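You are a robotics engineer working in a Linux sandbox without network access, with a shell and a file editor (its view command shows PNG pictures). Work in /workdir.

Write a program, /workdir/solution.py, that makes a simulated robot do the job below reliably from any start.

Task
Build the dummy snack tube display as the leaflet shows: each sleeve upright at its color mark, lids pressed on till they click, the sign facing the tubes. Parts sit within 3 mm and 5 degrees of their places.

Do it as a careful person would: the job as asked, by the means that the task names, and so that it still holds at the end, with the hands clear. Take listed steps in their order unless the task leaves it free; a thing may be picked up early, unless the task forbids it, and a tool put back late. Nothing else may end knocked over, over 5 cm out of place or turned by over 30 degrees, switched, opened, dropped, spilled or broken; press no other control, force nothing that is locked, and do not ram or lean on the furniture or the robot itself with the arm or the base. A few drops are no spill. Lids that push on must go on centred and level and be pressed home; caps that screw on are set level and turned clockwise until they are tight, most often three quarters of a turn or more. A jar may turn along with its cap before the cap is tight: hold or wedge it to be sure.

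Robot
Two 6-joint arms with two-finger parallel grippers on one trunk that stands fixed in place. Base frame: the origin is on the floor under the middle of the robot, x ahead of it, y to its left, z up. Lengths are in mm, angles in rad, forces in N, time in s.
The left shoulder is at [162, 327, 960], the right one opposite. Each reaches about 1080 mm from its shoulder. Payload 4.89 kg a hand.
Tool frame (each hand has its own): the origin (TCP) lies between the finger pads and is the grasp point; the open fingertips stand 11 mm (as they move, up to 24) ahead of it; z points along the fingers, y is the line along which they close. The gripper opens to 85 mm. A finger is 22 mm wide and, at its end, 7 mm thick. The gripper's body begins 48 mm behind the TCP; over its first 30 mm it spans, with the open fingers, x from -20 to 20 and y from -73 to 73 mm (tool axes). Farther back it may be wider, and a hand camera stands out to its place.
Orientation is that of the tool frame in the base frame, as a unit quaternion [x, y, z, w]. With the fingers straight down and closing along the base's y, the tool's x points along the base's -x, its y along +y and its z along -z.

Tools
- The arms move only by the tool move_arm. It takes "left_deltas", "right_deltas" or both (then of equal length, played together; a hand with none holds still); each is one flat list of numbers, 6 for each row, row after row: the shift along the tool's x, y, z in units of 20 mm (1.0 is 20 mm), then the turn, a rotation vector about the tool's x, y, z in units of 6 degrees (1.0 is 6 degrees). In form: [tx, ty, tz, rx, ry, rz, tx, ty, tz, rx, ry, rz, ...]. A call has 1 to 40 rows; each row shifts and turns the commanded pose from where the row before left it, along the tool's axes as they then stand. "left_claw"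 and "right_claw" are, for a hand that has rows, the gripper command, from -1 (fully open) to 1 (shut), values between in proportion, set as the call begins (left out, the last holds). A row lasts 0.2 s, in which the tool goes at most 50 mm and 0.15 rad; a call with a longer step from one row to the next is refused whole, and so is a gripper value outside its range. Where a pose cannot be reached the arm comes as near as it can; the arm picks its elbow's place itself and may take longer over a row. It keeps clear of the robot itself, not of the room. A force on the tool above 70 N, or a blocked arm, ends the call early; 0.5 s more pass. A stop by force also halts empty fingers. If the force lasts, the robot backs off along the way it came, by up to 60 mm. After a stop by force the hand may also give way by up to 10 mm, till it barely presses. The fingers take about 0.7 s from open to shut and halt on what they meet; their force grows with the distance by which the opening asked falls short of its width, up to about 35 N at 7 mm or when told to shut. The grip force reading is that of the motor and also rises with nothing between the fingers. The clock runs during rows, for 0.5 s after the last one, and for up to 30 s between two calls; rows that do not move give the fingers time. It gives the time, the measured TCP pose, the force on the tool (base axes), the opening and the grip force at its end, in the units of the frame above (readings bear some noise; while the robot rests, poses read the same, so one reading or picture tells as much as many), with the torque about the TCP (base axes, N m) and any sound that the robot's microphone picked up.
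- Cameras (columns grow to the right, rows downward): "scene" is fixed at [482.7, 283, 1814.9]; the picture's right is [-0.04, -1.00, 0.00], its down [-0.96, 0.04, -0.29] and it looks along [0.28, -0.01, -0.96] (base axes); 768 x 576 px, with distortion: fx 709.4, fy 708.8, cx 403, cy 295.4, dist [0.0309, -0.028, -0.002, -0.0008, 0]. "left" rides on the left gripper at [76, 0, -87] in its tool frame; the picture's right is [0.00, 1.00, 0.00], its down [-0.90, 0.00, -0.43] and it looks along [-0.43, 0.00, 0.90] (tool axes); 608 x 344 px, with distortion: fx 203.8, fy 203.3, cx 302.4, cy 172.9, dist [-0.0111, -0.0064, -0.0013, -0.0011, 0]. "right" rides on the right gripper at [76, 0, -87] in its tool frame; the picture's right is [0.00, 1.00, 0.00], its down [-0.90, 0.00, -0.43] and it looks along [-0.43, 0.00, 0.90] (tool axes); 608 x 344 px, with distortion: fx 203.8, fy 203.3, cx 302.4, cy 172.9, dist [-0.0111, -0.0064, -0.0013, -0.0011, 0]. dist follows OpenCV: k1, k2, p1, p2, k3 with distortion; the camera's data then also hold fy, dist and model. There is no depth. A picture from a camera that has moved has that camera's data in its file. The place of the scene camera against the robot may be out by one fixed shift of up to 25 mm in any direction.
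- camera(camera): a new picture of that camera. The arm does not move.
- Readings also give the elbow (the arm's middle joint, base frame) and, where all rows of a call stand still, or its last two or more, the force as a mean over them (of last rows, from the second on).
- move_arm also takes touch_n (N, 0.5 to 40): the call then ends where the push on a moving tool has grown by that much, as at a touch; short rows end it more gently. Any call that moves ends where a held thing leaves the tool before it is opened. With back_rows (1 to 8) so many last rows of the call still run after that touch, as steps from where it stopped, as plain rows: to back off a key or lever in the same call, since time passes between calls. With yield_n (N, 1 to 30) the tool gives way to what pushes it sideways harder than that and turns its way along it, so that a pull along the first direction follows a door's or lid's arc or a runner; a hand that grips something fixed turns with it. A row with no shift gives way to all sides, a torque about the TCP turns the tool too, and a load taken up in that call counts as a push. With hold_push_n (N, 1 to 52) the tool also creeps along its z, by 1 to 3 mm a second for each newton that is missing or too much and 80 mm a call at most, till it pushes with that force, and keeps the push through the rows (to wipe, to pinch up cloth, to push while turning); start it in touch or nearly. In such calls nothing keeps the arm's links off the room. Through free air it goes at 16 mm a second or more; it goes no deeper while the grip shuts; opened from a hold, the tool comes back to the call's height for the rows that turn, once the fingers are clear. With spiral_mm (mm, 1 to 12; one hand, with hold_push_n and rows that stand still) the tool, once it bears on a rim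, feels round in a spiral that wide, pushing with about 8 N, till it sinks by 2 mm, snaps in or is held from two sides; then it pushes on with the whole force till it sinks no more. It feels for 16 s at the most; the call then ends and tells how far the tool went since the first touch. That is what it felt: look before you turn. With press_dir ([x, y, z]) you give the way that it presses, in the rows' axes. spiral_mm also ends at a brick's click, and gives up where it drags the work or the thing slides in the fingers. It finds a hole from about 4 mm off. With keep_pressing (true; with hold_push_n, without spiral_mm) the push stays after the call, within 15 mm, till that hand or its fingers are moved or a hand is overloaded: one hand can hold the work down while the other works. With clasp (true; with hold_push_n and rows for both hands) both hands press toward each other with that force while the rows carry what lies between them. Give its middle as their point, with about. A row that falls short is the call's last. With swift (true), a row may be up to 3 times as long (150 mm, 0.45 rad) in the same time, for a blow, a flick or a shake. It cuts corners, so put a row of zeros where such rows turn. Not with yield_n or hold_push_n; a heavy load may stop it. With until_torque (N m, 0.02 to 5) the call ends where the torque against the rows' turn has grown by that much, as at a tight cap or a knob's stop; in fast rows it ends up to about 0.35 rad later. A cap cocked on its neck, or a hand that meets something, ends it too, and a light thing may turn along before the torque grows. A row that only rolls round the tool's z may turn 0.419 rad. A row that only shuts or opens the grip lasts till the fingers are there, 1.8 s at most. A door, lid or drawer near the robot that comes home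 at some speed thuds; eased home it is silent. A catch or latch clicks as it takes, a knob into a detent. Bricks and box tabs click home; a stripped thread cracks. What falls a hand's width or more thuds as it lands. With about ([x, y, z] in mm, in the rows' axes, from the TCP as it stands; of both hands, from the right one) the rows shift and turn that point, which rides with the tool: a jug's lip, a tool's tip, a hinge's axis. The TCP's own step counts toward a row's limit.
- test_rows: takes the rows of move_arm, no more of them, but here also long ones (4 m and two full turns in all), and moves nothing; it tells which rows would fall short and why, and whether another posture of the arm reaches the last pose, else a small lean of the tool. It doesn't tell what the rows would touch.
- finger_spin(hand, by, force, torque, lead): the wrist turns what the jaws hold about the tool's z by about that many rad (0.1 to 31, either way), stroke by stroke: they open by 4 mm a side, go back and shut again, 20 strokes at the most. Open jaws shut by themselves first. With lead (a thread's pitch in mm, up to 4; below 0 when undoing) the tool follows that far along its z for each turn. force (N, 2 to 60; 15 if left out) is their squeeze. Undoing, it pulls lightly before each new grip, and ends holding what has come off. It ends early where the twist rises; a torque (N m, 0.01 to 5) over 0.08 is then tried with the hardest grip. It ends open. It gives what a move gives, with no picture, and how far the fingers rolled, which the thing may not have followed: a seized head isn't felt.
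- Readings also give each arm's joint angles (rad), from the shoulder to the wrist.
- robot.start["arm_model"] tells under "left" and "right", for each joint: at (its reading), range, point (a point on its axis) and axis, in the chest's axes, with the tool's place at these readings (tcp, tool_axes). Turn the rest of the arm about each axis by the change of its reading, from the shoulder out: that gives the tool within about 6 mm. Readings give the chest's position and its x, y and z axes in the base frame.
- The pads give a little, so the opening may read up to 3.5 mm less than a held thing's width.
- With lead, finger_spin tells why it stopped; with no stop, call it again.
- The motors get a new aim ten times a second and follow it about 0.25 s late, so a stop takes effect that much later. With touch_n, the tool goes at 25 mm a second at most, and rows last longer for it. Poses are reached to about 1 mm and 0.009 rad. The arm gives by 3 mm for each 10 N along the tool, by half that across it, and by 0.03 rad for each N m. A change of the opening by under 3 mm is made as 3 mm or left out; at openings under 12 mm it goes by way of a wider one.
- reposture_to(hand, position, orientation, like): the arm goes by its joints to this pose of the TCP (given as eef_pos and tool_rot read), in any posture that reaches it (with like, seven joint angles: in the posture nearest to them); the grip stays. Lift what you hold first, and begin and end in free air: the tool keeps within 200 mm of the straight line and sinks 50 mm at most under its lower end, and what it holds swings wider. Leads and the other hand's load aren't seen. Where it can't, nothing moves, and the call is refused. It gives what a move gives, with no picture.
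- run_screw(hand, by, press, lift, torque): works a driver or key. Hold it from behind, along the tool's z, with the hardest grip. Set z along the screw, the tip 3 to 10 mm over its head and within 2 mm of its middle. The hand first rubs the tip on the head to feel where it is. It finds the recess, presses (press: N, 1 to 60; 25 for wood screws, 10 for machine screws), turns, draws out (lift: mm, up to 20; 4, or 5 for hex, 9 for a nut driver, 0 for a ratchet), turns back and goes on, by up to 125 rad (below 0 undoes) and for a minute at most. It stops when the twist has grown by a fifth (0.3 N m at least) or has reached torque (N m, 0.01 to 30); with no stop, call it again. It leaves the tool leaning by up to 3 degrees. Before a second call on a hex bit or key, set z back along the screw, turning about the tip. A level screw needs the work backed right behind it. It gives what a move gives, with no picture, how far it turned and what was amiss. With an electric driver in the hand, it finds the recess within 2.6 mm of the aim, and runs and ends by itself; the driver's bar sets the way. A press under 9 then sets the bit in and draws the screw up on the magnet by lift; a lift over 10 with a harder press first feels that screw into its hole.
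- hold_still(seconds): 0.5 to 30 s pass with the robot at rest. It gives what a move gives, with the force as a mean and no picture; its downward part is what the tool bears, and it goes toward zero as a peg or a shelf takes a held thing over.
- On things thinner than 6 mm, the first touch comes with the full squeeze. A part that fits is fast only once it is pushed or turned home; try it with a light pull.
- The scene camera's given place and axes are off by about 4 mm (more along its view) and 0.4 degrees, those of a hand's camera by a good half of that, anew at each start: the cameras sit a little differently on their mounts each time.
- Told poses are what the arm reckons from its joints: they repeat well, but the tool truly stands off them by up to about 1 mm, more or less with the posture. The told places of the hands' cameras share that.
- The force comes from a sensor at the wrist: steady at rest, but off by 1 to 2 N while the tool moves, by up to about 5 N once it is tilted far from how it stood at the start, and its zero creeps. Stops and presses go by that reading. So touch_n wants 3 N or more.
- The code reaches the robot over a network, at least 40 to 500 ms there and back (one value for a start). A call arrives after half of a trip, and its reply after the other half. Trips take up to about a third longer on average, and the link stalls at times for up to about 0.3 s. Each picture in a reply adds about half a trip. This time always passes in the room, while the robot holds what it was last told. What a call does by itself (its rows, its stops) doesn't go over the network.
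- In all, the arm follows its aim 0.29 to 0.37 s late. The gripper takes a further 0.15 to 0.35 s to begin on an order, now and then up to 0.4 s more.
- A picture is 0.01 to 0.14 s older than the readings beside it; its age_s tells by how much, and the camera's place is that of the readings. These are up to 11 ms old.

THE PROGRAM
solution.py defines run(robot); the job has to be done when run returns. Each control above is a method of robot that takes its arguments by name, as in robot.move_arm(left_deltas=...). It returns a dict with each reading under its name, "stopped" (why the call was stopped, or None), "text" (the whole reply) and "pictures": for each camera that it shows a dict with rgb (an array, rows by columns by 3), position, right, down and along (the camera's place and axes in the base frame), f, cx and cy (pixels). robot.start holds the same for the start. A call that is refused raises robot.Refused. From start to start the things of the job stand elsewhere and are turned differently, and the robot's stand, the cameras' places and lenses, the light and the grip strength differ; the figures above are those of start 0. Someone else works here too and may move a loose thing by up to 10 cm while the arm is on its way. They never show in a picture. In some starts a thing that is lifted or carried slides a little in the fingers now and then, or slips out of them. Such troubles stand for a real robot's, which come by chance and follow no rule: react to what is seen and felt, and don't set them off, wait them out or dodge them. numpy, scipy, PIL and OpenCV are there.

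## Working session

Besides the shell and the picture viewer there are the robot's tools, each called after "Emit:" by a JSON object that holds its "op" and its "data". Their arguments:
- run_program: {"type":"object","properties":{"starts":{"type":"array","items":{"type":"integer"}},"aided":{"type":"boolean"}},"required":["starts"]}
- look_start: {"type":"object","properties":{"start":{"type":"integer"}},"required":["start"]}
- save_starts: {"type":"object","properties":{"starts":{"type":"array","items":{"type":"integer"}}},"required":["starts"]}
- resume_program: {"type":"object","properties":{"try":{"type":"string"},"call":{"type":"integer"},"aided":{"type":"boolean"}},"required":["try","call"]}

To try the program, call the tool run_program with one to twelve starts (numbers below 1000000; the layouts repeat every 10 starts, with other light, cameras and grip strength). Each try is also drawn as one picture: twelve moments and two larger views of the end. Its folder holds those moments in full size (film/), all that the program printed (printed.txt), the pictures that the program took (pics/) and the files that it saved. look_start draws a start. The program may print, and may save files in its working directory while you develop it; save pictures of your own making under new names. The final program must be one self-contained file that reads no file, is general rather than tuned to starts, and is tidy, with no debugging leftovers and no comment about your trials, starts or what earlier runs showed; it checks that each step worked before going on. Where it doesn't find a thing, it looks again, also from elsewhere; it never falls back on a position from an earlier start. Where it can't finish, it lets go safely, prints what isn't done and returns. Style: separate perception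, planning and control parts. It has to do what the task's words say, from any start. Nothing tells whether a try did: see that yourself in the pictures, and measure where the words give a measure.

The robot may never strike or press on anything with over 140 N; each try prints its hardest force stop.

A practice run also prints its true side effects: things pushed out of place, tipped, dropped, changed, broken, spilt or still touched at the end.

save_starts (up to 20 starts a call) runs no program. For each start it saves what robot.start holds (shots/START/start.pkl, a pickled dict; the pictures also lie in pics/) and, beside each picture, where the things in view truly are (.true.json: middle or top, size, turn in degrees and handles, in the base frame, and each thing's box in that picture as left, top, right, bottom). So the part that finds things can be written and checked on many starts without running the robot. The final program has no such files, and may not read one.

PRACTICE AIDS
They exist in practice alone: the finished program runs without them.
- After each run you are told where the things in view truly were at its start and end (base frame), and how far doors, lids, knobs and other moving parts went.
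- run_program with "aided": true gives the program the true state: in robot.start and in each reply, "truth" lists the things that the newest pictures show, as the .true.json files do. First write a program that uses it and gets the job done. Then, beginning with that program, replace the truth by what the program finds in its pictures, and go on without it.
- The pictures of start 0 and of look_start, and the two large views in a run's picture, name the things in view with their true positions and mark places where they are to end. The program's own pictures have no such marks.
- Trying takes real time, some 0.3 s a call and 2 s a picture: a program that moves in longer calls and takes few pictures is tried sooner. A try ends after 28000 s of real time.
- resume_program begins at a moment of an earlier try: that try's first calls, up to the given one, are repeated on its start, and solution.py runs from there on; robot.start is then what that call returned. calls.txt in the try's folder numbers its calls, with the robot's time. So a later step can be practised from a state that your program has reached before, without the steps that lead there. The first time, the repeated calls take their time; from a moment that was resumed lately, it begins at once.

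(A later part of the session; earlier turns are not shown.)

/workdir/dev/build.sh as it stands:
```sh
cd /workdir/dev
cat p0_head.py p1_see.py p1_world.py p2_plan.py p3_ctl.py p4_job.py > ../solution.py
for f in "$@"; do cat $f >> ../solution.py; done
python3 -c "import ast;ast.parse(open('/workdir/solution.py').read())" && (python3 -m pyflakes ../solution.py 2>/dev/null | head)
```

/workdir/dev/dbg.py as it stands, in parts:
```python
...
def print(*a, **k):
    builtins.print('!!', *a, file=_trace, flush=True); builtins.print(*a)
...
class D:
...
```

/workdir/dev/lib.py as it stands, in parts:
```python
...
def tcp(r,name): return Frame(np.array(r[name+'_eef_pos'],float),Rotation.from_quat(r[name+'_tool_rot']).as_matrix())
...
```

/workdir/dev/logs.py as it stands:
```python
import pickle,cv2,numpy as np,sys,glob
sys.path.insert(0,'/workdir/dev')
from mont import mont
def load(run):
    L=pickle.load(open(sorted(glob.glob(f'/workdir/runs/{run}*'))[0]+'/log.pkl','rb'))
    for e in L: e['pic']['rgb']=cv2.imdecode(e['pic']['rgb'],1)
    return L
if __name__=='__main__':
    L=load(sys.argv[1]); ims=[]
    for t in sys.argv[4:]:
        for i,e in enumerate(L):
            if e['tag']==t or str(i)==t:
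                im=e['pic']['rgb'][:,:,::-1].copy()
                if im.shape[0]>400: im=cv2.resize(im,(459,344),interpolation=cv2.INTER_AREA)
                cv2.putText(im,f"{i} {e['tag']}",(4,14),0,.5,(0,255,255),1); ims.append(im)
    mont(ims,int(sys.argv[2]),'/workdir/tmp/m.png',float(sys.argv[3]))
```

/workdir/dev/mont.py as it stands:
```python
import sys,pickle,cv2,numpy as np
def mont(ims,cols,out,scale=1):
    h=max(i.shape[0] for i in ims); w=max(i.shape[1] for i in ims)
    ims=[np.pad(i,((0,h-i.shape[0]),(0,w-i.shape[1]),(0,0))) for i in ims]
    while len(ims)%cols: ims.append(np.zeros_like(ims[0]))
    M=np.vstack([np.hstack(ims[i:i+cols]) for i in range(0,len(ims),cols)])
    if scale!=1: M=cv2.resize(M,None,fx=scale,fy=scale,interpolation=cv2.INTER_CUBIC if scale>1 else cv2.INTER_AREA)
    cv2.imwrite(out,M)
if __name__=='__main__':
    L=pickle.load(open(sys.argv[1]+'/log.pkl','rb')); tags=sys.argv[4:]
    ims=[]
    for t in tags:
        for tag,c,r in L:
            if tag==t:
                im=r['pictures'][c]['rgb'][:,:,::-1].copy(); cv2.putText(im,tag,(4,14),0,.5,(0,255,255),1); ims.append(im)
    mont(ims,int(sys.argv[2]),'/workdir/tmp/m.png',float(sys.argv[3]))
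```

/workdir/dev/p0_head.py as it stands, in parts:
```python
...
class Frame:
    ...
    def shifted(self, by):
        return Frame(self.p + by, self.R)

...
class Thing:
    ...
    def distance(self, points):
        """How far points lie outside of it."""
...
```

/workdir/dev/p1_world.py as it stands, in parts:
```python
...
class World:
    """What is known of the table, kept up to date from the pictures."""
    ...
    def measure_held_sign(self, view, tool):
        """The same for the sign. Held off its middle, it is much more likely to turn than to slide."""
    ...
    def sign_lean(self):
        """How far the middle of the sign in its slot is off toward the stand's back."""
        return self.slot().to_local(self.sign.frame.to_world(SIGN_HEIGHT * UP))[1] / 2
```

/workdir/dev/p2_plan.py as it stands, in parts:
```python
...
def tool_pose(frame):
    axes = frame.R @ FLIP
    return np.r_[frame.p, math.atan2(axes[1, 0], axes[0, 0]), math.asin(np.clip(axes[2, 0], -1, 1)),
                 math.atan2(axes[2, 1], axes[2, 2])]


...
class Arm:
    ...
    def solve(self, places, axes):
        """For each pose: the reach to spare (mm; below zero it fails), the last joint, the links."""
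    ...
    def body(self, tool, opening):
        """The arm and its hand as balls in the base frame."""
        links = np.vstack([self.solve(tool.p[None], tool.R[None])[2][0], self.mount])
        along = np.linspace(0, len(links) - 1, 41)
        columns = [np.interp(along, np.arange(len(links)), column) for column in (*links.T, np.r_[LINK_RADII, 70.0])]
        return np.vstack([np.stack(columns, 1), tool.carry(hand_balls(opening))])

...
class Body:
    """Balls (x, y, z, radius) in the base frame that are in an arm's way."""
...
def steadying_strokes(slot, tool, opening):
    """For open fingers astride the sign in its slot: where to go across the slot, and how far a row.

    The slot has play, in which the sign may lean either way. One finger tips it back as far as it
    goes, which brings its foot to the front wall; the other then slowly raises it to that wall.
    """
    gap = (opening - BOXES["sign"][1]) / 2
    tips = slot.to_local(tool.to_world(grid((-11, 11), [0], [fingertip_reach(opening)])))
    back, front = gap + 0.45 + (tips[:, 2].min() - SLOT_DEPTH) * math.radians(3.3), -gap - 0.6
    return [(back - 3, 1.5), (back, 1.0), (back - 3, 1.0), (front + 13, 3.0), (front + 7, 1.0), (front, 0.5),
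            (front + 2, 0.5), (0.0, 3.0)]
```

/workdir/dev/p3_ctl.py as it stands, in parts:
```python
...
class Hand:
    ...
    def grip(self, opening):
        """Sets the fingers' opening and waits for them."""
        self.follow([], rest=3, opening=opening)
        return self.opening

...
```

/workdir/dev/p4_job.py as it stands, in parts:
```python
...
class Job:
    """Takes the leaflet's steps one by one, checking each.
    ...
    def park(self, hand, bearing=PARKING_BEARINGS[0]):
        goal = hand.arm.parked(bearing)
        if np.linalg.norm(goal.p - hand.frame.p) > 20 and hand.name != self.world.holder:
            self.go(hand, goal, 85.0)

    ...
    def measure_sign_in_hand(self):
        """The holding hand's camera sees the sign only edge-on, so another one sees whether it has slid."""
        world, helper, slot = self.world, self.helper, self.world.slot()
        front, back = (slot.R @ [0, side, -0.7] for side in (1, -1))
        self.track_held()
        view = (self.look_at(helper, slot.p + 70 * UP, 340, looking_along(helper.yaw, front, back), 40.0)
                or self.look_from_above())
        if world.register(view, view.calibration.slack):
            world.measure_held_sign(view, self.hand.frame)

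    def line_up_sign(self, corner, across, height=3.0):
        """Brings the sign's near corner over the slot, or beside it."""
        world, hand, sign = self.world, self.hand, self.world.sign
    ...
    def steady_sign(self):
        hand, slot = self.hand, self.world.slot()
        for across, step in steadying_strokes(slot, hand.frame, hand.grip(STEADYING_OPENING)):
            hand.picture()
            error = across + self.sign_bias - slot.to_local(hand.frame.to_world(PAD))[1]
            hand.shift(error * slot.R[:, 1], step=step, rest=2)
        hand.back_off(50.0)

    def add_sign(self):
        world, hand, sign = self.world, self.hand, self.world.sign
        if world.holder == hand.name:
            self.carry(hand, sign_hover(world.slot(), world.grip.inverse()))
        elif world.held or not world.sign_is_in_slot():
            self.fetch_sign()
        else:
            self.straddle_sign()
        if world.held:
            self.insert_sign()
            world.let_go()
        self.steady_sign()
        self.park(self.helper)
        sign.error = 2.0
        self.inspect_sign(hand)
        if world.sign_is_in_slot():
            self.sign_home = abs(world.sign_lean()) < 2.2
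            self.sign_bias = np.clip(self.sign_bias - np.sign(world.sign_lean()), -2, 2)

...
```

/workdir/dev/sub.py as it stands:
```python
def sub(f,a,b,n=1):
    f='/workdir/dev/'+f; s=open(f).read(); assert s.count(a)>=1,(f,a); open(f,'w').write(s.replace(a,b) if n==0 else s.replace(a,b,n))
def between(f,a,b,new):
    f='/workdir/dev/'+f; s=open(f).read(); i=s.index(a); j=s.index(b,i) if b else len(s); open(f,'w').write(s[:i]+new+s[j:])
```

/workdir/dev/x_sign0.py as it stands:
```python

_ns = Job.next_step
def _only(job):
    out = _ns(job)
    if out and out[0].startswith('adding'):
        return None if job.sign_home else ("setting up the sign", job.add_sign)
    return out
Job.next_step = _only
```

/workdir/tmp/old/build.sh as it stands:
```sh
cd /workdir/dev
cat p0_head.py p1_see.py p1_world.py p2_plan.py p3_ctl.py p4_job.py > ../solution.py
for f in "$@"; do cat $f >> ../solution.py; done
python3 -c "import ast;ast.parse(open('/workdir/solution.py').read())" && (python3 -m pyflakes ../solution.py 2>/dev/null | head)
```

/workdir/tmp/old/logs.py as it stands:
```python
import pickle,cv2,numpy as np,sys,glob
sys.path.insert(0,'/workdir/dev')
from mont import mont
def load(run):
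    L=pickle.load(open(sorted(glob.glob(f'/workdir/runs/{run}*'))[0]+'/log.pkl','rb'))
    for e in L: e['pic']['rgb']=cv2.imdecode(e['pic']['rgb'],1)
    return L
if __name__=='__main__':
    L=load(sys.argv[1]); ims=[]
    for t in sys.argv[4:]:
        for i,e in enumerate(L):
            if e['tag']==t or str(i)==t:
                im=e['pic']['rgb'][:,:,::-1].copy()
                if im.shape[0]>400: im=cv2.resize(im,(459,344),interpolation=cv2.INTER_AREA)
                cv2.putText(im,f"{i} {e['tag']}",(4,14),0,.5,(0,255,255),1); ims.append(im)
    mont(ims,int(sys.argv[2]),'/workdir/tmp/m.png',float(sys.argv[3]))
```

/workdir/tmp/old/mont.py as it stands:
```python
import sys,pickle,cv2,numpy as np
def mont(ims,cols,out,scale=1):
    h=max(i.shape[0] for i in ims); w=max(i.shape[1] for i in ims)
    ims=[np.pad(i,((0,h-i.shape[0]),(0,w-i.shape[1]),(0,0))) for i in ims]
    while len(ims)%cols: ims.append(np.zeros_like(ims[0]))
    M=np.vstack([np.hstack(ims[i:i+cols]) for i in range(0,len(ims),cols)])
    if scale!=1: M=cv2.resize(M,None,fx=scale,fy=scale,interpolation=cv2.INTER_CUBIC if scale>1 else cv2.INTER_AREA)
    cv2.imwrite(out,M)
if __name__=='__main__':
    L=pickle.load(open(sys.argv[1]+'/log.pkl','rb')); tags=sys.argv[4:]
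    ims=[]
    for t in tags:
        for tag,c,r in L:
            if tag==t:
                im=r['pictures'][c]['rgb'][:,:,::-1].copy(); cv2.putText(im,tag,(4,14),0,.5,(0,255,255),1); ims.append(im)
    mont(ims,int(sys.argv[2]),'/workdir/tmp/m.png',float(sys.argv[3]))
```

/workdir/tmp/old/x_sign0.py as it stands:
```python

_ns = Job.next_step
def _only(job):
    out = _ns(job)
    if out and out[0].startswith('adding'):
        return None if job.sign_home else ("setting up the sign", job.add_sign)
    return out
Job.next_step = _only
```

```bash
cd /workdir/dev; cat lib.py | head -70; grep -n "other arm" ../runs/018_start24/trace.txt | cut -c1-300
```

```text
import sys,pickle,json,glob
sys.path.insert(0,'/workdir/dev')
from logs import load
from mont import mont
for _f in ('p0_head','p1_see','p1_world','p2_plan'):
    exec(compile(open(f'/workdir/dev/{_f}.py').read(),_f,'exec'),globals())
np.set_printoptions(precision=2,suppress=True,linewidth=200)
def small(v): return Frame(np.array(v[:3],float),turn(v[3:6]))
def tcp(r,name): return Frame(np.array(r[name+'_eef_pos'],float),Rotation.from_quat(r[name+'_tool_rot']).as_matrix())
def mkview(e,corr=Frame(np.zeros(3))):
    v=View(e['pic'],corr if isinstance(corr,Calibration) else Calibration(0.,corr))
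    if e['cam']!='scene':
        b=hand_balls(e['readings'][e['cam']+'_width']); b[:,:3]=tcp(e['readings'],e['cam']).to_world(b[:,:3]); v.mask_robot(b)
    return v
def truth_things(T):
    out=[]
    for t in T:
        n=t['name']; c=t['centre']; y=math.radians(t['yaw']); z=t['foot_top_z'][0]
        if n=='display stand': out.append(Thing('stand',standing(c[0],c[1],740,y)))
        elif n=='display sign': out.append(Thing('sign',standing(c[0],c[1],z,y)))
        elif n=='sign rest': out.append(Thing('rest',standing(c[0],c[1],z,y-np.pi/2)))
        elif n in('tube lid','wooden core','ballast weight') or 'sleeve' in n:
            k=n.split()[-1]; th=Thing(k,standing(c[0],c[1],z),1.0,True,np.array([50.*(n.split()[0]==q) for q in COLORS])); th.tilt=t['tilt']; out.append(th)
    return out
def draw(s,pose,glow=0,k=3,im=None):
    if im is None: im=cv2.resize(np.clip(s.view.rgb[:,:,::-1],0,255).astype(np.uint8),None,fx=k,fy=k,interpolation=cv2.INTER_CUBIC)
    e=s.errors(pose,glow)
    for p,t,er in zip(s.view.lens(pose.to_world(s.points)),s.trust,e):
        c=(0,255,0) if abs(er)<.8 and t>.3 else (0,0,255)
        cv2.circle(im,tuple(np.rint((p+.5)*k-.5).astype(int)),1,c,-1)
    return im
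MOUNT=Frame(np.array([75.68,0,-87.]),Rotation.from_euler('xyz',[-.4453,0,np.pi/2]).as_matrix())
def ktcp(e): return camera_frame(e['pic'])@MOUNT.inverse()
def restore(e):
    memo={}
    def go(o):
        if isinstance(o,list): return [go(v) for v in o]
        if isinstance(o,dict) and '_type' in o:
            if o['_id'] in memo: return memo[o['_id']]
            c=globals()[o['_type']]; x=object.__new__(c); memo[o['_id']]=x
            for k,v in o.items():
                if k[0]!='_': object.__setattr__(x,k,go(v))
            return x
        if isinstance(o,dict): return {k:go(v) for k,v in o.items()}
        return o
    w=go(pickle.loads(e['world']))
    for k,v in vars(World()).items():
        if not hasattr(w,k): setattr(w,k,v)
    return w
_st=pickle.load(open('/workdir/shots/0/start.pkl','rb')); ARMS={n:Arm(n,_st) for n in('left','right')}
def wview(e,w=None):
    w=w or restore(e); v=View(e['pic'],w.cameras[e['cam']]); r=e['readings']
    v.mask_robot(np.vstack([ktcp(e).carry(hand_balls(r[n+'_width'])) if n==e['cam'] else ARMS[n].body(tcp(r,n),r[n+'_width']) for n in ARMS]))
    return w,v
def tsign(e):
    t=[t for t in e['truth'] if t['name']=='display sign']
    return t and t[0]
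def base(v,k=2,mask=True):
    im=np.clip(v.rgb[:,:,::-1],0,255).astype(np.uint8).copy()
    if mask: im[np.isfinite(v.robot_depth),0]=200
    return cv2.resize(im,None,fx=k,fy=k,interpolation=cv2.INTER_CUBIC)
def show(v,thing,depth=None,k=2,im=None,reach=1.5):
    s=Sighting(v,thing.kind,v.robot_depth if depth is None else depth); pose=v.frame.inverse()@thing.frame; s.search(pose,reach)
    return draw(s,pose,0,k,base(v,k) if im is None else im)
def step_state(run,k):
    S=pickle.load(open(sorted(glob.glob(f'/workdir/runs/{run}*'))[0]+'/steps.pkl','rb')); memo={}
    def go(o):
        if isinstance(o,list): return [go(v) for v in o]
        if isinstance(o,dict) and '_type' in o:
            if o['_id'] in memo: return memo[o['_id']]
415: . 521.4 inspect_sign/look_at l n30  p[560.5 -24.4 985.8] e[-6.2 16.3  0.3] r[-4 10 29] F[-0.6 -0.3  1.3] T[-4  2  1] w84.8  ['left hand out of reach, approached as far as the arm can: row 28 (row 28: the arm would meet the other arm; short by 19.0 mm and 0.035 rad)']
```

```bash
cd /workdir/dev; cat > t_gap.py <<'E'
from lib import *
for run,idx in (('050_start220',(18,22,23,24,28)),('050_start222',(18,23))):
    L=load(run)
    for i in idx:
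        e=L[i]; r=e['readings']
        B={n:ARMS[n].body(tcp(r,n),r[n+'_width']) for n in ARMS}
        d=cdist(B['left'][:,:3],B['right'][:,:3])-B['left'][:,3:]-B['right'][:,3]
        a,b=np.unravel_index(d.argmin(),d.shape)
        print(run,i,e['tag'],'gap',d.min().round(),B['left'][a],B['right'][b], 'planner', (Body(B['left']).distance(B['right'][:,:3])-B['right'][:,3]).min().round())
        print('   elbows',r['left_elbow'],r['right_elbow'],[ARMS[n].solve(tcp(r,n).p[None],tcp(r,n).R[None])[2][0][-1] for n in ARMS], np.degrees(tool_pose(tcp(r,'left'))[3:]),np.degrees(tool_pose(tcp(r,'right'))[3:]))
E
python3 t_gap.py
```

```text
050_start220 18 measure_sign_in_hand/look_at gap 88.0 [ 768.1   193.6  1186.07   66.  ] [ 633.71  215.23 1073.97   22.  ] planner 57.0
   elbows [398.0, 357.1, 1209.1] [292.0, -191.1, 1231.9] [array([ 399.61,  363.39, 1209.56]), array([ 297.46, -195.77, 1232.03])] [-87.82 -15.29  -0.2 ] [-159.82  -57.36    0.41]
050_start220 22 add_sign/insert_sign gap 65.0 [ 759.72  194.42 1159.04   66.  ] [ 633.71  214.97 1074.06   22.  ] planner 34.0
   elbows [391.8, 370.1, 1220.0] [292.0, -191.1, 1231.9] [array([ 392.94,  376.8 , 1220.95]), array([ 297.4 , -195.79, 1232.1 ])] [-87.8   -9.81   0.11] [-160.01  -57.37    0.31]
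050_start220 23 measure_sign_in_hand/look_at gap 78.0 [ 760.51  194.6  1159.32   66.  ] [ 601.51  203.53 1111.17   22.  ] planner 47.0
   elbows [391.8, 370.1, 1220.0] [265.1, -208.2, 1266.1] [array([ 393.5 ,  376.85, 1220.25]), array([ 270.43, -213.1 , 1265.92])] [-87.81  -9.82  -0.06] [-159.82  -57.36    0.41]
050_start220 24 add_sign/steady_sign gap 78.0 [ 760.51  194.51 1159.22   66.  ] [ 601.51  203.63 1111.17   22.  ] planner 47.0
   elbows [391.8, 370.1, 1220.0] [265.1, -208.2, 1266.1] [array([ 393.53,  376.81, 1220.2 ]), array([ 270.44, -213.04, 1265.87])] [-87.81  -9.82  -0.06] [-159.82  -57.36    0.41]
050_start220 28 add_sign/steady_sign gap 78.0 [ 760.41  194.51 1159.32   66.  ] [ 601.51  203.63 1111.17   22.  ] planner 47.0
   elbows [391.8, 370.1, 1220.0] [265.1, -208.2, 1266.1] [array([ 393.44,  376.82, 1220.32]), array([ 270.44, -213.04, 1265.87])] [-87.81  -9.82  -0.06] [-159.82  -57.36    0.41]
050_start222 18 measure_sign_in_hand/look_at gap 81.0 [ 770.15  204.22 1184.86   66.  ] [ 644.27  222.88 1074.13   22.  ] planner 49.0
   elbows [398.0, 362.0, 1211.0] [297.1, -187.1, 1225.0] [array([ 399.36,  368.54, 1211.  ]), array([ 302.25, -192.34, 1224.86])] [-90.14 -14.95   0.14] [-159.94  -56.95    0.27]
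050_start222 23 measure_sign_in_hand/look_at gap 72.0 [ 764.54  205.16 1158.02   66.  ] [ 611.67  212.78 1112.13   22.  ] planner 40.0
   elbows [394.2, 375.0, 1218.9] [270.1, -203.1, 1259.0] [array([ 394.86,  381.83, 1219.27]), array([ 275.41, -208.53, 1259.25])] [-90.31  -9.65   0.22] [-159.94  -56.95    0.27]
```

```bash
cd /workdir/dev; cat > t_gap.py <<'E'
from lib import *
for run,idx in (('050_start220',(18,22,23)),('050_start222',(18,22,23)),('048_start30',(18,22,23))):
    L=load(run)
    for i in idx:
        e=L[i]; r=e['readings']
        B={n:ARMS[n].body(tcp(r,n),r[n+'_width']) for n in ARMS}
        d=cdist(B['left'][:,:3],B['right'][:,:3])-B['left'][:,3:]-B['right'][:,3]
        d=d[:41,:41]
        a,b=np.unravel_index(d.argmin(),d.shape)
        print(run,i,e['tag'],'gap',d.min().round(),a,b,B['left'][a],B['right'][b])
E
python3 t_gap.py
```

```text
050_start220 18 measure_sign_in_hand/look_at gap 105.0 32 5 [ 457.52  353.78 1206.03   60.  ] [ 477.13  158.78 1083.2    66.  ]
050_start220 22 add_sign/insert_sign gap 121.0 28 5 [ 527.31  359.47 1199.29   50.  ] [ 477.03  158.79 1083.27   66.  ]
050_start220 23 measure_sign_in_hand/look_at gap 113.0 33 5 [ 431.91  371.92 1214.15   65.  ] [ 444.93  147.08 1120.4    66.  ]
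050_start222 18 measure_sign_in_hand/look_at gap 105.0 32 5 [ 457.38  359.79 1207.08   60.  ] [ 487.75  166.47 1084.54   66.  ]
050_start222 22 add_sign/insert_sign gap 118.0 28 5 [ 529.54  366.59 1197.74   50.  ] [ 487.75  166.38 1084.51   66.  ]
050_start222 23 measure_sign_in_hand/look_at gap 109.0 33 5 [ 433.34  377.48 1213.14   65.  ] [ 455.15  156.37 1122.54   66.  ]
048_start30 18 measure_sign_in_hand/look_at gap 107.0 32 5 [ 457.04  354.65 1206.86   60.  ] [ 474.57  157.16 1084.69   66.  ]
048_start30 22 add_sign/insert_sign gap 122.0 32 5 [ 452.06  369.97 1210.35   60.  ] [ 474.47  157.18 1084.49   66.  ]
048_start30 23 measure_sign_in_hand/look_at gap 114.0 34 5 [ 413.83  374.53 1215.92   70.  ] [ 443.97  146.08 1119.99   66.  ]
```

```bash
cd /workdir/dev; python3 - <<'E'
from sub import *
sub('p2_plan.py',"-gap - 0.6","-gap - 1.3")
sub('p4_job.py',"""            world.measure_held_sign(view, self.hand.frame)

    def line_up_sign""","""            world.measure_held_sign(view, self.hand.frame)
        self.park(helper)

    def line_up_sign""")
sub('p4_job.py',"""        self.steady_sign()
        self.park(self.helper)
""","""        self.steady_sign()
""")
sub('p4_job.py',"self.sign_home = abs(world.sign_lean()) < 2.2","self.sign_home = abs(world.sign_lean()) < (1.9 if self.attempt < 4 else 2.3)")
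E
grep -n "def sign_lean" -B22 -A12 p1_world.py; cat x_fault.py | head -80
```

```text
526-                       [slack, slack, slack / 4, 0.04, slack / 400, slack / 150, 0], reaches)
527-                 for lean in (0.0, 0.018, -0.018, 0.036, -0.036, 0.054, -0.054)]
528-        frame, fit = max(tries, key=lambda pair: pair[1].match)
529-        if abs(redness) < 4 or fit.match < 0.35 or fit.count < 60:
530-            return False
531-        sign.frame, sign.error, sign.sure = frame, 1.0, True
532-        return True
533-
534-    def sign_is_gone(self, view):
535-        """Whether a view shows that the sign is no longer where it was measured."""
536-        sighting, frame = Sighting(view, "sign", view.depth_of(self.things([self.sign])), self.stand), self.sign.frame
537-        fit = refit([sighting], frame, frame, [1.5, 1.5, 0.5, 0.005, 0.002, 0.005, 0.3], (4.0, 2.0, 1.5))[1]
538-        return fit.count > 30 and fit.match < 0.42
539-
540-    def sign_height(self, corner):
541-        """How high a point of the sign is over the stand's top."""
542-        return self.slot().to_local(self.sign.frame.to_world(corner))[2] - SLOT_DEPTH
543-
544-    def sign_is_in_slot(self):
545-        ends = np.array([[-SIGN_HALF, 0, 0], [SIGN_HALF, 0, 0]])
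546-        return (np.abs(self.slot().to_local(self.sign.frame.to_world(ends)) - ends) < (4.5, 5.0, 6.0)).all()
547-
548:    def sign_lean(self):
549-        """How far the middle of the sign in its slot is off toward the stand's back."""
550-        return self.slot().to_local(self.sign.frame.to_world(SIGN_HEIGHT * UP))[1] / 2

FAULT = dict(weight=0.25, core=0.35, sleeve=0.35, lid=0.3, sign=0.0); FSEED = 1
_carry0 = Job.carry
def _carry(job, hand, hover):
    if not hasattr(D, 'rng'):
        D.rng = np.random.default_rng(FSEED + int(job.rig.robot.start['pictures']['scene']['f'] * 1000)); D.faults = 0
    kind = job.world.held.kind
    if D.rng.random() > FAULT[kind] * (1 if job.attempt == 0 else 0.3) or D.faults >= 5:
        return _carry0(job, hand, hover)
    D.faults += 1
    world, planner, (lift, grasp) = job.world, job.planner(hand), job.lift(hand)
    way = carrying_way(planner, world.held, grasp, lift, hover)
    if way is None: raise Trouble("there is no way")
    hand.line(lift, step=7.0)
    frames = planner.frames_along(way, 22.0); k = int(D.rng.random() * len(frames))
    if k: hand.follow(frames[:k])
    hand.follow(frames[k:k + 3], opening=grasp.width + 5)
    hand.grip(grasp.width - grasp.squeeze)
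    raise Lost(f"FAULT {kind} at {k}/{len(frames)} z {(hand.frame @ world.grip).p[2] - 740:.0f}")
Job.carry = _carry
```

```bash
cd /workdir/dev; cat > x_sag.py <<'E'

_find0 = Job.find_sign_in_hand
_mhs0 = World.measure_held_sign
def _find(job, corner):
    if not hasattr(D, 'sagged'):
        rng = np.random.default_rng(int(job.rig.robot.start['pictures']['scene']['f'] * 1000))
        D.sagged = rng.uniform(5, 22); D.blind = rng.random() < 0.6
        job.world.grip = job.world.grip.shifted(-D.sagged * np.array(job.hand.down))
        print('INJECT sag', round(D.sagged, 1), 'blind', D.blind)
        if D.blind: World.measure_held_sign = lambda *a: None
    out = _find0(job, corner)
    World.measure_held_sign = _mhs0
    return out
Job.find_sign_in_hand = _find
E
sh build.sh dbg.py x_sign0.py x_sag.py
```

```text
(no output)
```

Emit:
{"op": "run_program", "data": {"starts": [220,222,229,231,233,234], "aided": true}}

```text
start 220: the program ran to its end; ended at 337 s after 121 calls; force stops 0; side effects: none; picture: runs/052_start220/film.png
truly, at the start (base frame, mm): display stand middle [809.0, 293.0, 751.0], turned -88.0 degrees; ballast weight middle [704.0, 99.0, 754.0], turned -179.0 degrees; wooden core middle [752.0, 489.0, 781.0], turned -59.0 degrees; green sleeve middle [754.0, 579.0, 783.0], turned 65.0 degrees; ballast weight middle [944.0, 350.0, 754.0], turned -56.0 degrees; wooden core middle [664.0, 391.0, 781.0], turned 46.0 degrees; pink sleeve middle [843.0, 582.0, 783.0], turned 11.0 degrees; ballast weight middle [680.0, 253.0, 754.0], turned 141.0 degrees; wooden core middle [870.0, 480.0, 781.0], turned 95.0 degrees; blue sleeve middle [668.0, 620.0, 783.0], turned -111.0 degrees; display sign middle [830.0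, -108.0, 835.0], turned -162.0 degrees; tube lid middle [673.0, -7.0, 747.0], turned 149.0 degrees; tube lid middle [857.0, 92.0, 747.0], turned 74.0 degrees; tube lid middle [975.0, 64.0, 747.0], turned 166.0 degrees; sign rest middle [829.0, -105.0, 750.0], turned -72.0 degrees
truly, at the end (base frame, mm): display stand middle [809.0, 293.0, 751.0], turned -88.0 degrees; ballast weight middle [704.0, 99.0, 754.0], turned -179.0 degrees; wooden core middle [752.0, 489.0, 781.0], turned -59.0 degrees; green sleeve middle [754.0, 579.0, 783.0], turned 65.0 degrees; ballast weight middle [944.0, 350.0, 754.0], turned -56.0 degrees; wooden core middle [664.0, 391.0, 781.0], turned 46.0 degrees; pink sleeve middle [843.0, 582.0, 783.0], turned 11.0 degrees; ballast weight middle [680.0, 253.0, 754.0], turned 141.0 degrees; wooden core middle [870.0, 480.0, 781.0], turned 95.0 degrees; blue sleeve middle [668.0, 620.0, 783.0], turned -111.0 degrees; display sign middle [854.0, 295.0, 836.0], turned -88.0 degrees; tube lid middle [673.0, -7.0, 747.0], turned 149.0 degrees; tube lid middle [857.0, 92.0, 747.0], turned 74.0 degrees; tube lid middle [975.0, 64.0, 747.0], turned 166.0 degrees
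INJECT sag 11.7 blind False
Not done: weight 1, weight 2, weight 3, core 1, core 2, core 3, sleeve 1, sleeve 2, sleeve 3, lid 1, lid 2, lid 3, the press on lid 1, the press on lid 2, the press on lid 3.
t=337 cpu=39 pics=49

start 222: the program ran to its end; ended at 226 s after 91 calls; force stops 0; side effects: none; picture: runs/052_start222/film.png
truly, at the start (base frame, mm): display stand middle [820.0, 306.0, 751.0], turned -90.0 degrees; ballast weight middle [956.0, 229.0, 754.0], turned 6.0 degrees; wooden core middle [711.0, 684.0, 781.0], turned 75.0 degrees; green sleeve middle [788.0, 551.0, 783.0], turned -105.0 degrees; ballast weight middle [670.0, 169.0, 754.0], turned -35.0 degrees; wooden core middle [972.0, 438.0, 781.0], turned -61.0 degrees; pink sleeve middle [967.0, 556.0, 783.0], turned -126.0 degrees; ballast weight middle [924.0, 116.0, 754.0], turned 13.0 degrees; wooden core middle [710.0, 444.0, 781.0], turned 36.0 degrees; blue sleeve middle [678.0, 566.0, 783.0], turned 159.0 degrees; display sign middle [772.0, -129.0, 835.0], turned -150.0 degrees; tube lid middle [667.0, -6.0, 747.0], turned 3.0 degrees; tube lid middle [771.0, 86.0, 747.0], turned -99.0 degrees; tube lid middle [933.0, -35.0, 747.0], turned 97.0 degrees; sign rest middle [771.0, -127.0, 750.0], turned -60.0 degrees
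truly, at the end (base frame, mm): display stand middle [820.0, 306.0, 751.0], turned -90.0 degrees; ballast weight middle [956.0, 229.0, 754.0], turned 6.0 degrees; wooden core middle [711.0, 684.0, 781.0], turned 75.0 degrees; green sleeve middle [788.0, 551.0, 783.0], turned -105.0 degrees; ballast weight middle [670.0, 169.0, 754.0], turned -35.0 degrees; wooden core middle [972.0, 438.0, 781.0], turned -61.0 degrees; pink sleeve middle [967.0, 556.0, 783.0], turned -126.0 degrees; ballast weight middle [924.0, 116.0, 754.0], turned 13.0 degrees; wooden core middle [710.0, 444.0, 781.0], turned 36.0 degrees; blue sleeve middle [678.0, 566.0, 783.0], turned 159.0 degrees; display sign middle [865.0, 306.0, 836.0], turned -90.0 degrees; tube lid middle [667.0, -6.0, 747.0], turned 3.0 degrees; tube lid middle [771.0, 86.0, 747.0], turned -99.0 degrees; tube lid middle [933.0, -35.0, 747.0], turned 97.0 degrees
INJECT sag 8.7 blind False
Not done: weight 1, weight 2, weight 3, core 1, core 2, core 3, sleeve 1, sleeve 2, sleeve 3, lid 1, lid 2, lid 3, the press on lid 1, the press on lid 2, the press on lid 3.
t=226 cpu=30 pics=37

start 229: the program ran to its end; ended at 226 s after 91 calls; force stops 0; side effects: none; picture: runs/052_start229/film.png
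truly, at the start (base frame, mm): display stand middle [845.0, 323.0, 751.0], turned 18.0 degrees; ballast weight middle [762.0, 106.0, 754.0], turned 88.0 degrees; wooden core middle [651.0, 690.0, 781.0], turned 162.0 degrees; green sleeve middle [764.0, 606.0, 783.0], turned 9.0 degrees; ballast weight middle [939.0, 98.0, 754.0], turned -85.0 degrees; wooden core middle [893.0, 515.0, 781.0], turned -138.0 degrees; pink sleeve middle [915.0, 658.0, 783.0], turned -120.0 degrees; ballast weight middle [946.0, -83.0, 754.0], turned 174.0 degrees; wooden core middle [658.0, 463.0, 781.0], turned 4.0 degrees; blue sleeve middle [661.0, 543.0, 783.0], turned 143.0 degrees; display sign middle [768.0, -104.0, 835.0], turned -169.0 degrees; tube lid middle [649.0, -1.0, 747.0], turned -68.0 degrees; tube lid middle [778.0, 1.0, 747.0], turned 179.0 degrees; tube lid middle [923.0, -2.0, 747.0], turned 171.0 degrees; sign rest middle [767.0, -101.0, 750.0], turned -79.0 degrees
truly, at the end (base frame, mm): display stand middle [845.0, 323.0, 751.0], turned 18.0 degrees; ballast weight middle [762.0, 106.0, 754.0], turned 88.0 degrees; wooden core middle [651.0, 690.0, 781.0], turned 162.0 degrees; green sleeve middle [764.0, 606.0, 783.0], turned 9.0 degrees; ballast weight middle [939.0, 98.0, 754.0], turned -85.0 degrees; wooden core middle [893.0, 515.0, 781.0], turned -138.0 degrees; pink sleeve middle [915.0, 658.0, 783.0], turned -120.0 degrees; ballast weight middle [946.0, -83.0, 754.0], turned 174.0 degrees; wooden core middle [658.0, 463.0, 781.0], turned 4.0 degrees; blue sleeve middle [661.0, 543.0, 783.0], turned 143.0 degrees; display sign middle [831.0, 366.0, 836.0], turned 18.0 degrees; tube lid middle [649.0, -1.0, 747.0], turned -68.0 degrees; tube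 lid middle [778.0, 1.0, 747.0], turned 179.0 degrees; tube lid middle [923.0, -2.0, 747.0], turned 171.0 degrees
INJECT sag 5.4 blind False
Not done: weight 1, weight 2, weight 3, core 1, core 2, core 3, sleeve 1, sleeve 2, sleeve 3, lid 1, lid 2, lid 3, the press on lid 1, the press on lid 2, the press on lid 3.
t=226 cpu=26 pics=37

start 231: the program ran to its end; ended at 462 s after 170 calls; force stops 0; side effects: none; picture: runs/052_start231/film.png
truly, at the start (base frame, mm): display stand middle [766.0, 324.0, 751.0], turned 139.0 degrees; ballast weight middle [652.0, 117.0, 754.0], turned -93.0 degrees; wooden core middle [743.0, 672.0, 781.0], turned 74.0 degrees; green sleeve middle [775.0, 570.0, 783.0], turned 13.0 degrees; ballast weight middle [967.0, 257.0, 754.0], turned 4.0 degrees; wooden core middle [856.0, 672.0, 781.0], turned 107.0 degrees; pink sleeve middle [953.0, 567.0, 783.0], turned 56.0 degrees; ballast weight middle [981.0, 132.0, 754.0], turned 146.0 degrees; wooden core middle [981.0, 396.0, 781.0], turned 44.0 degrees; blue sleeve middle [690.0, 516.0, 783.0], turned 151.0 degrees; display sign middle [877.0, -129.0, 835.0], turned -172.0 degrees; tube lid middle [745.0, -54.0, 747.0], turned 19.0 degrees; tube lid middle [800.0, 105.0, 747.0], turned -21.0 degrees; tube lid middle [882.0, 7.0, 747.0], turned -92.0 degrees
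truly, at the end (base frame, mm): display stand middle [758.0, 331.0, 751.0], turned 137.0 degrees; ballast weight middle [652.0, 117.0, 754.0], turned -93.0 degrees; wooden core middle [743.0, 672.0, 781.0], turned 74.0 degrees; green sleeve middle [775.0, 570.0, 783.0], turned 13.0 degrees; ballast weight middle [967.0, 257.0, 754.0], turned 4.0 degrees; wooden core middle [856.0, 672.0, 781.0], turned 107.0 degrees; pink sleeve middle [953.0, 567.0, 783.0], turned 56.0 degrees; ballast weight middle [981.0, 132.0, 754.0], turned 146.0 degrees; wooden core middle [981.0, 396.0, 781.0], turned 44.0 degrees; blue sleeve middle [690.0, 516.0, 783.0], turned 151.0 degrees; display sign middle [728.0, 298.0, 836.0], turned 137.0 degrees; tube lid middle [745.0, -54.0, 747.0], turned 19.0 degrees; tube lid middle [800.0, 105.0, 747.0], turned -21.0 degrees; tube lid middle [882.0, 7.0, 747.0], turned -92.0 degrees
INJECT sag 7.0 blind True
setting up the sign: the sign doesn't go down the slot
setting up the sign: the sign doesn't go down the slot
setting up the sign: the sign doesn't go down the slot
Not done: weight 1, weight 2, weight 3, core 1, core 2, core 3, sleeve 1, sleeve 2, sleeve 3, lid 1, lid 2, lid 3, the press on lid 1, the press on lid 2, the press on lid 3.
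t=461 cpu=29 pics=64

start 233: the program ran to its end; ended at 195 s after 95 calls; force stops 0; side effects: none; picture: runs/052_start233/film.png
truly, at the start (base frame, mm): display stand middle [851.0, 446.0, 751.0], turned -91.0 degrees; ballast weight middle [656.0, 307.0, 754.0], turned 160.0 degrees; wooden core middle [972.0, 466.0, 781.0], turned 116.0 degrees; green sleeve middle [710.0, 441.0, 783.0], turned 141.0 degrees; ballast weight middle [756.0, 173.0, 754.0], turned -173.0 degrees; wooden core middle [973.0, 265.0, 781.0], turned -42.0 degrees; pink sleeve middle [856.0, 688.0, 783.0], turned -175.0 degrees; ballast weight middle [909.0, 168.0, 754.0], turned 94.0 degrees; wooden core middle [986.0, 665.0, 781.0], turned -162.0 degrees; blue sleeve middle [690.0, 585.0, 783.0], turned -99.0 degrees; display sign middle [796.0, -123.0, 835.0], turned -146.0 degrees; tube lid middle [700.0, 14.0, 747.0], turned -34.0 degrees; tube lid middle [823.0, 87.0, 747.0], turned -166.0 degrees; tube lid middle [998.0, 71.0, 747.0], turned 53.0 degrees; sign rest middle [795.0, -120.0, 750.0], turned -56.0 degrees
truly, at the end (base frame, mm): display stand middle [851.0, 446.0, 751.0], turned -91.0 degrees; ballast weight middle [656.0, 307.0, 754.0], turned 160.0 degrees; wooden core middle [972.0, 466.0, 781.0], turned 116.0 degrees; green sleeve middle [710.0, 441.0, 783.0], turned 141.0 degrees; ballast weight middle [756.0, 173.0, 754.0], turned -173.0 degrees; wooden core middle [973.0, 265.0, 781.0], turned -42.0 degrees; pink sleeve middle [856.0, 688.0, 783.0], turned -175.0 degrees; ballast weight middle [909.0, 168.0, 754.0], turned 94.0 degrees; wooden core middle [986.0, 665.0, 781.0], turned -162.0 degrees; blue sleeve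 middle [690.0, 585.0, 783.0], turned -99.0 degrees; display sign middle [895.0, 445.0, 836.0], turned -91.0 degrees; tube lid middle [700.0, 14.0, 747.0], turned -34.0 degrees; tube lid middle [823.0, 87.0, 747.0], turned -166.0 degrees; tube lid middle [998.0, 71.0, 747.0], turned 53.0 degrees
INJECT sag 13.5 blind True
Not done: weight 1, weight 2, weight 3, core 1, core 2, core 3, sleeve 1, sleeve 2, sleeve 3, lid 1, lid 2, lid 3, the press on lid 1, the press on lid 2, the press on lid 3.
t=195 cpu=32 pics=41

start 234: the program ran to its end; ended at 275 s after 110 calls; force stops 0; side effects: none; picture: runs/052_start234/film.png
truly, at the start (base frame, mm): display stand middle [848.0, 307.0, 751.0], turned -68.0 degrees; ballast weight middle [649.0, 112.0, 754.0], turned -71.0 degrees; wooden core middle [666.0, 577.0, 781.0], turned 133.0 degrees; green sleeve middle [863.0, 606.0, 783.0], turned 169.0 degrees; ballast weight middle [671.0, 280.0, 754.0], turned 72.0 degrees; wooden core middle [687.0, 427.0, 781.0], turned -167.0 degrees; pink sleeve middle [969.0, 566.0, 783.0], turned 15.0 degrees; ballast weight middle [992.0, 1.0, 754.0], turned -50.0 degrees; wooden core middle [884.0, 501.0, 781.0], turned 166.0 degrees; blue sleeve middle [694.0, 665.0, 783.0], turned -46.0 degrees; display sign middle [916.0, -116.0, 835.0], turned -150.0 degrees; tube lid middle [768.0, 102.0, 747.0], turned -73.0 degrees; tube lid middle [707.0, -15.0, 747.0], turned 174.0 degrees; tube lid middle [892.0, 9.0, 747.0], turned 164.0 degrees; mold panel middle [818.0, -443.0, 773.0], turned 0.0 degrees; mold panel middle [818.0, -479.0, 773.0], turned 0.0 degrees
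truly, at the end (base frame, mm): display stand middle [848.0, 307.0, 751.0], turned -68.0 degrees; ballast weight middle [649.0, 112.0, 754.0], turned -71.0 degrees; wooden core middle [666.0, 577.0, 781.0], turned 133.0 degrees; green sleeve middle [863.0, 606.0, 783.0], turned 169.0 degrees; ballast weight middle [671.0, 280.0, 754.0], turned 72.0 degrees; wooden core middle [687.0, 427.0, 781.0], turned -167.0 degrees; pink sleeve middle [969.0, 566.0, 783.0], turned 15.0 degrees; ballast weight middle [992.0, 1.0, 754.0], turned -50.0 degrees; wooden core middle [884.0, 501.0, 781.0], turned 166.0 degrees; blue sleeve middle [694.0, 665.0, 783.0], turned -46.0 degrees; display sign middle [889.0, 323.0, 836.0], turned -68.0 degrees; tube lid middle [768.0, 102.0, 747.0], turned -73.0 degrees; tube lid middle [707.0, -15.0, 747.0], turned 174.0 degrees; tube lid middle [892.0, 9.0, 747.0], turned 164.0 degrees
INJECT sag 8.0 blind False
Not done: weight 1, weight 2, weight 3, core 1, core 2, core 3, sleeve 1, sleeve 2, sleeve 3, lid 1, lid 2, lid 3, the press on lid 1, the press on lid 2, the press on lid 3.
t=275 cpu=31 pics=42
```

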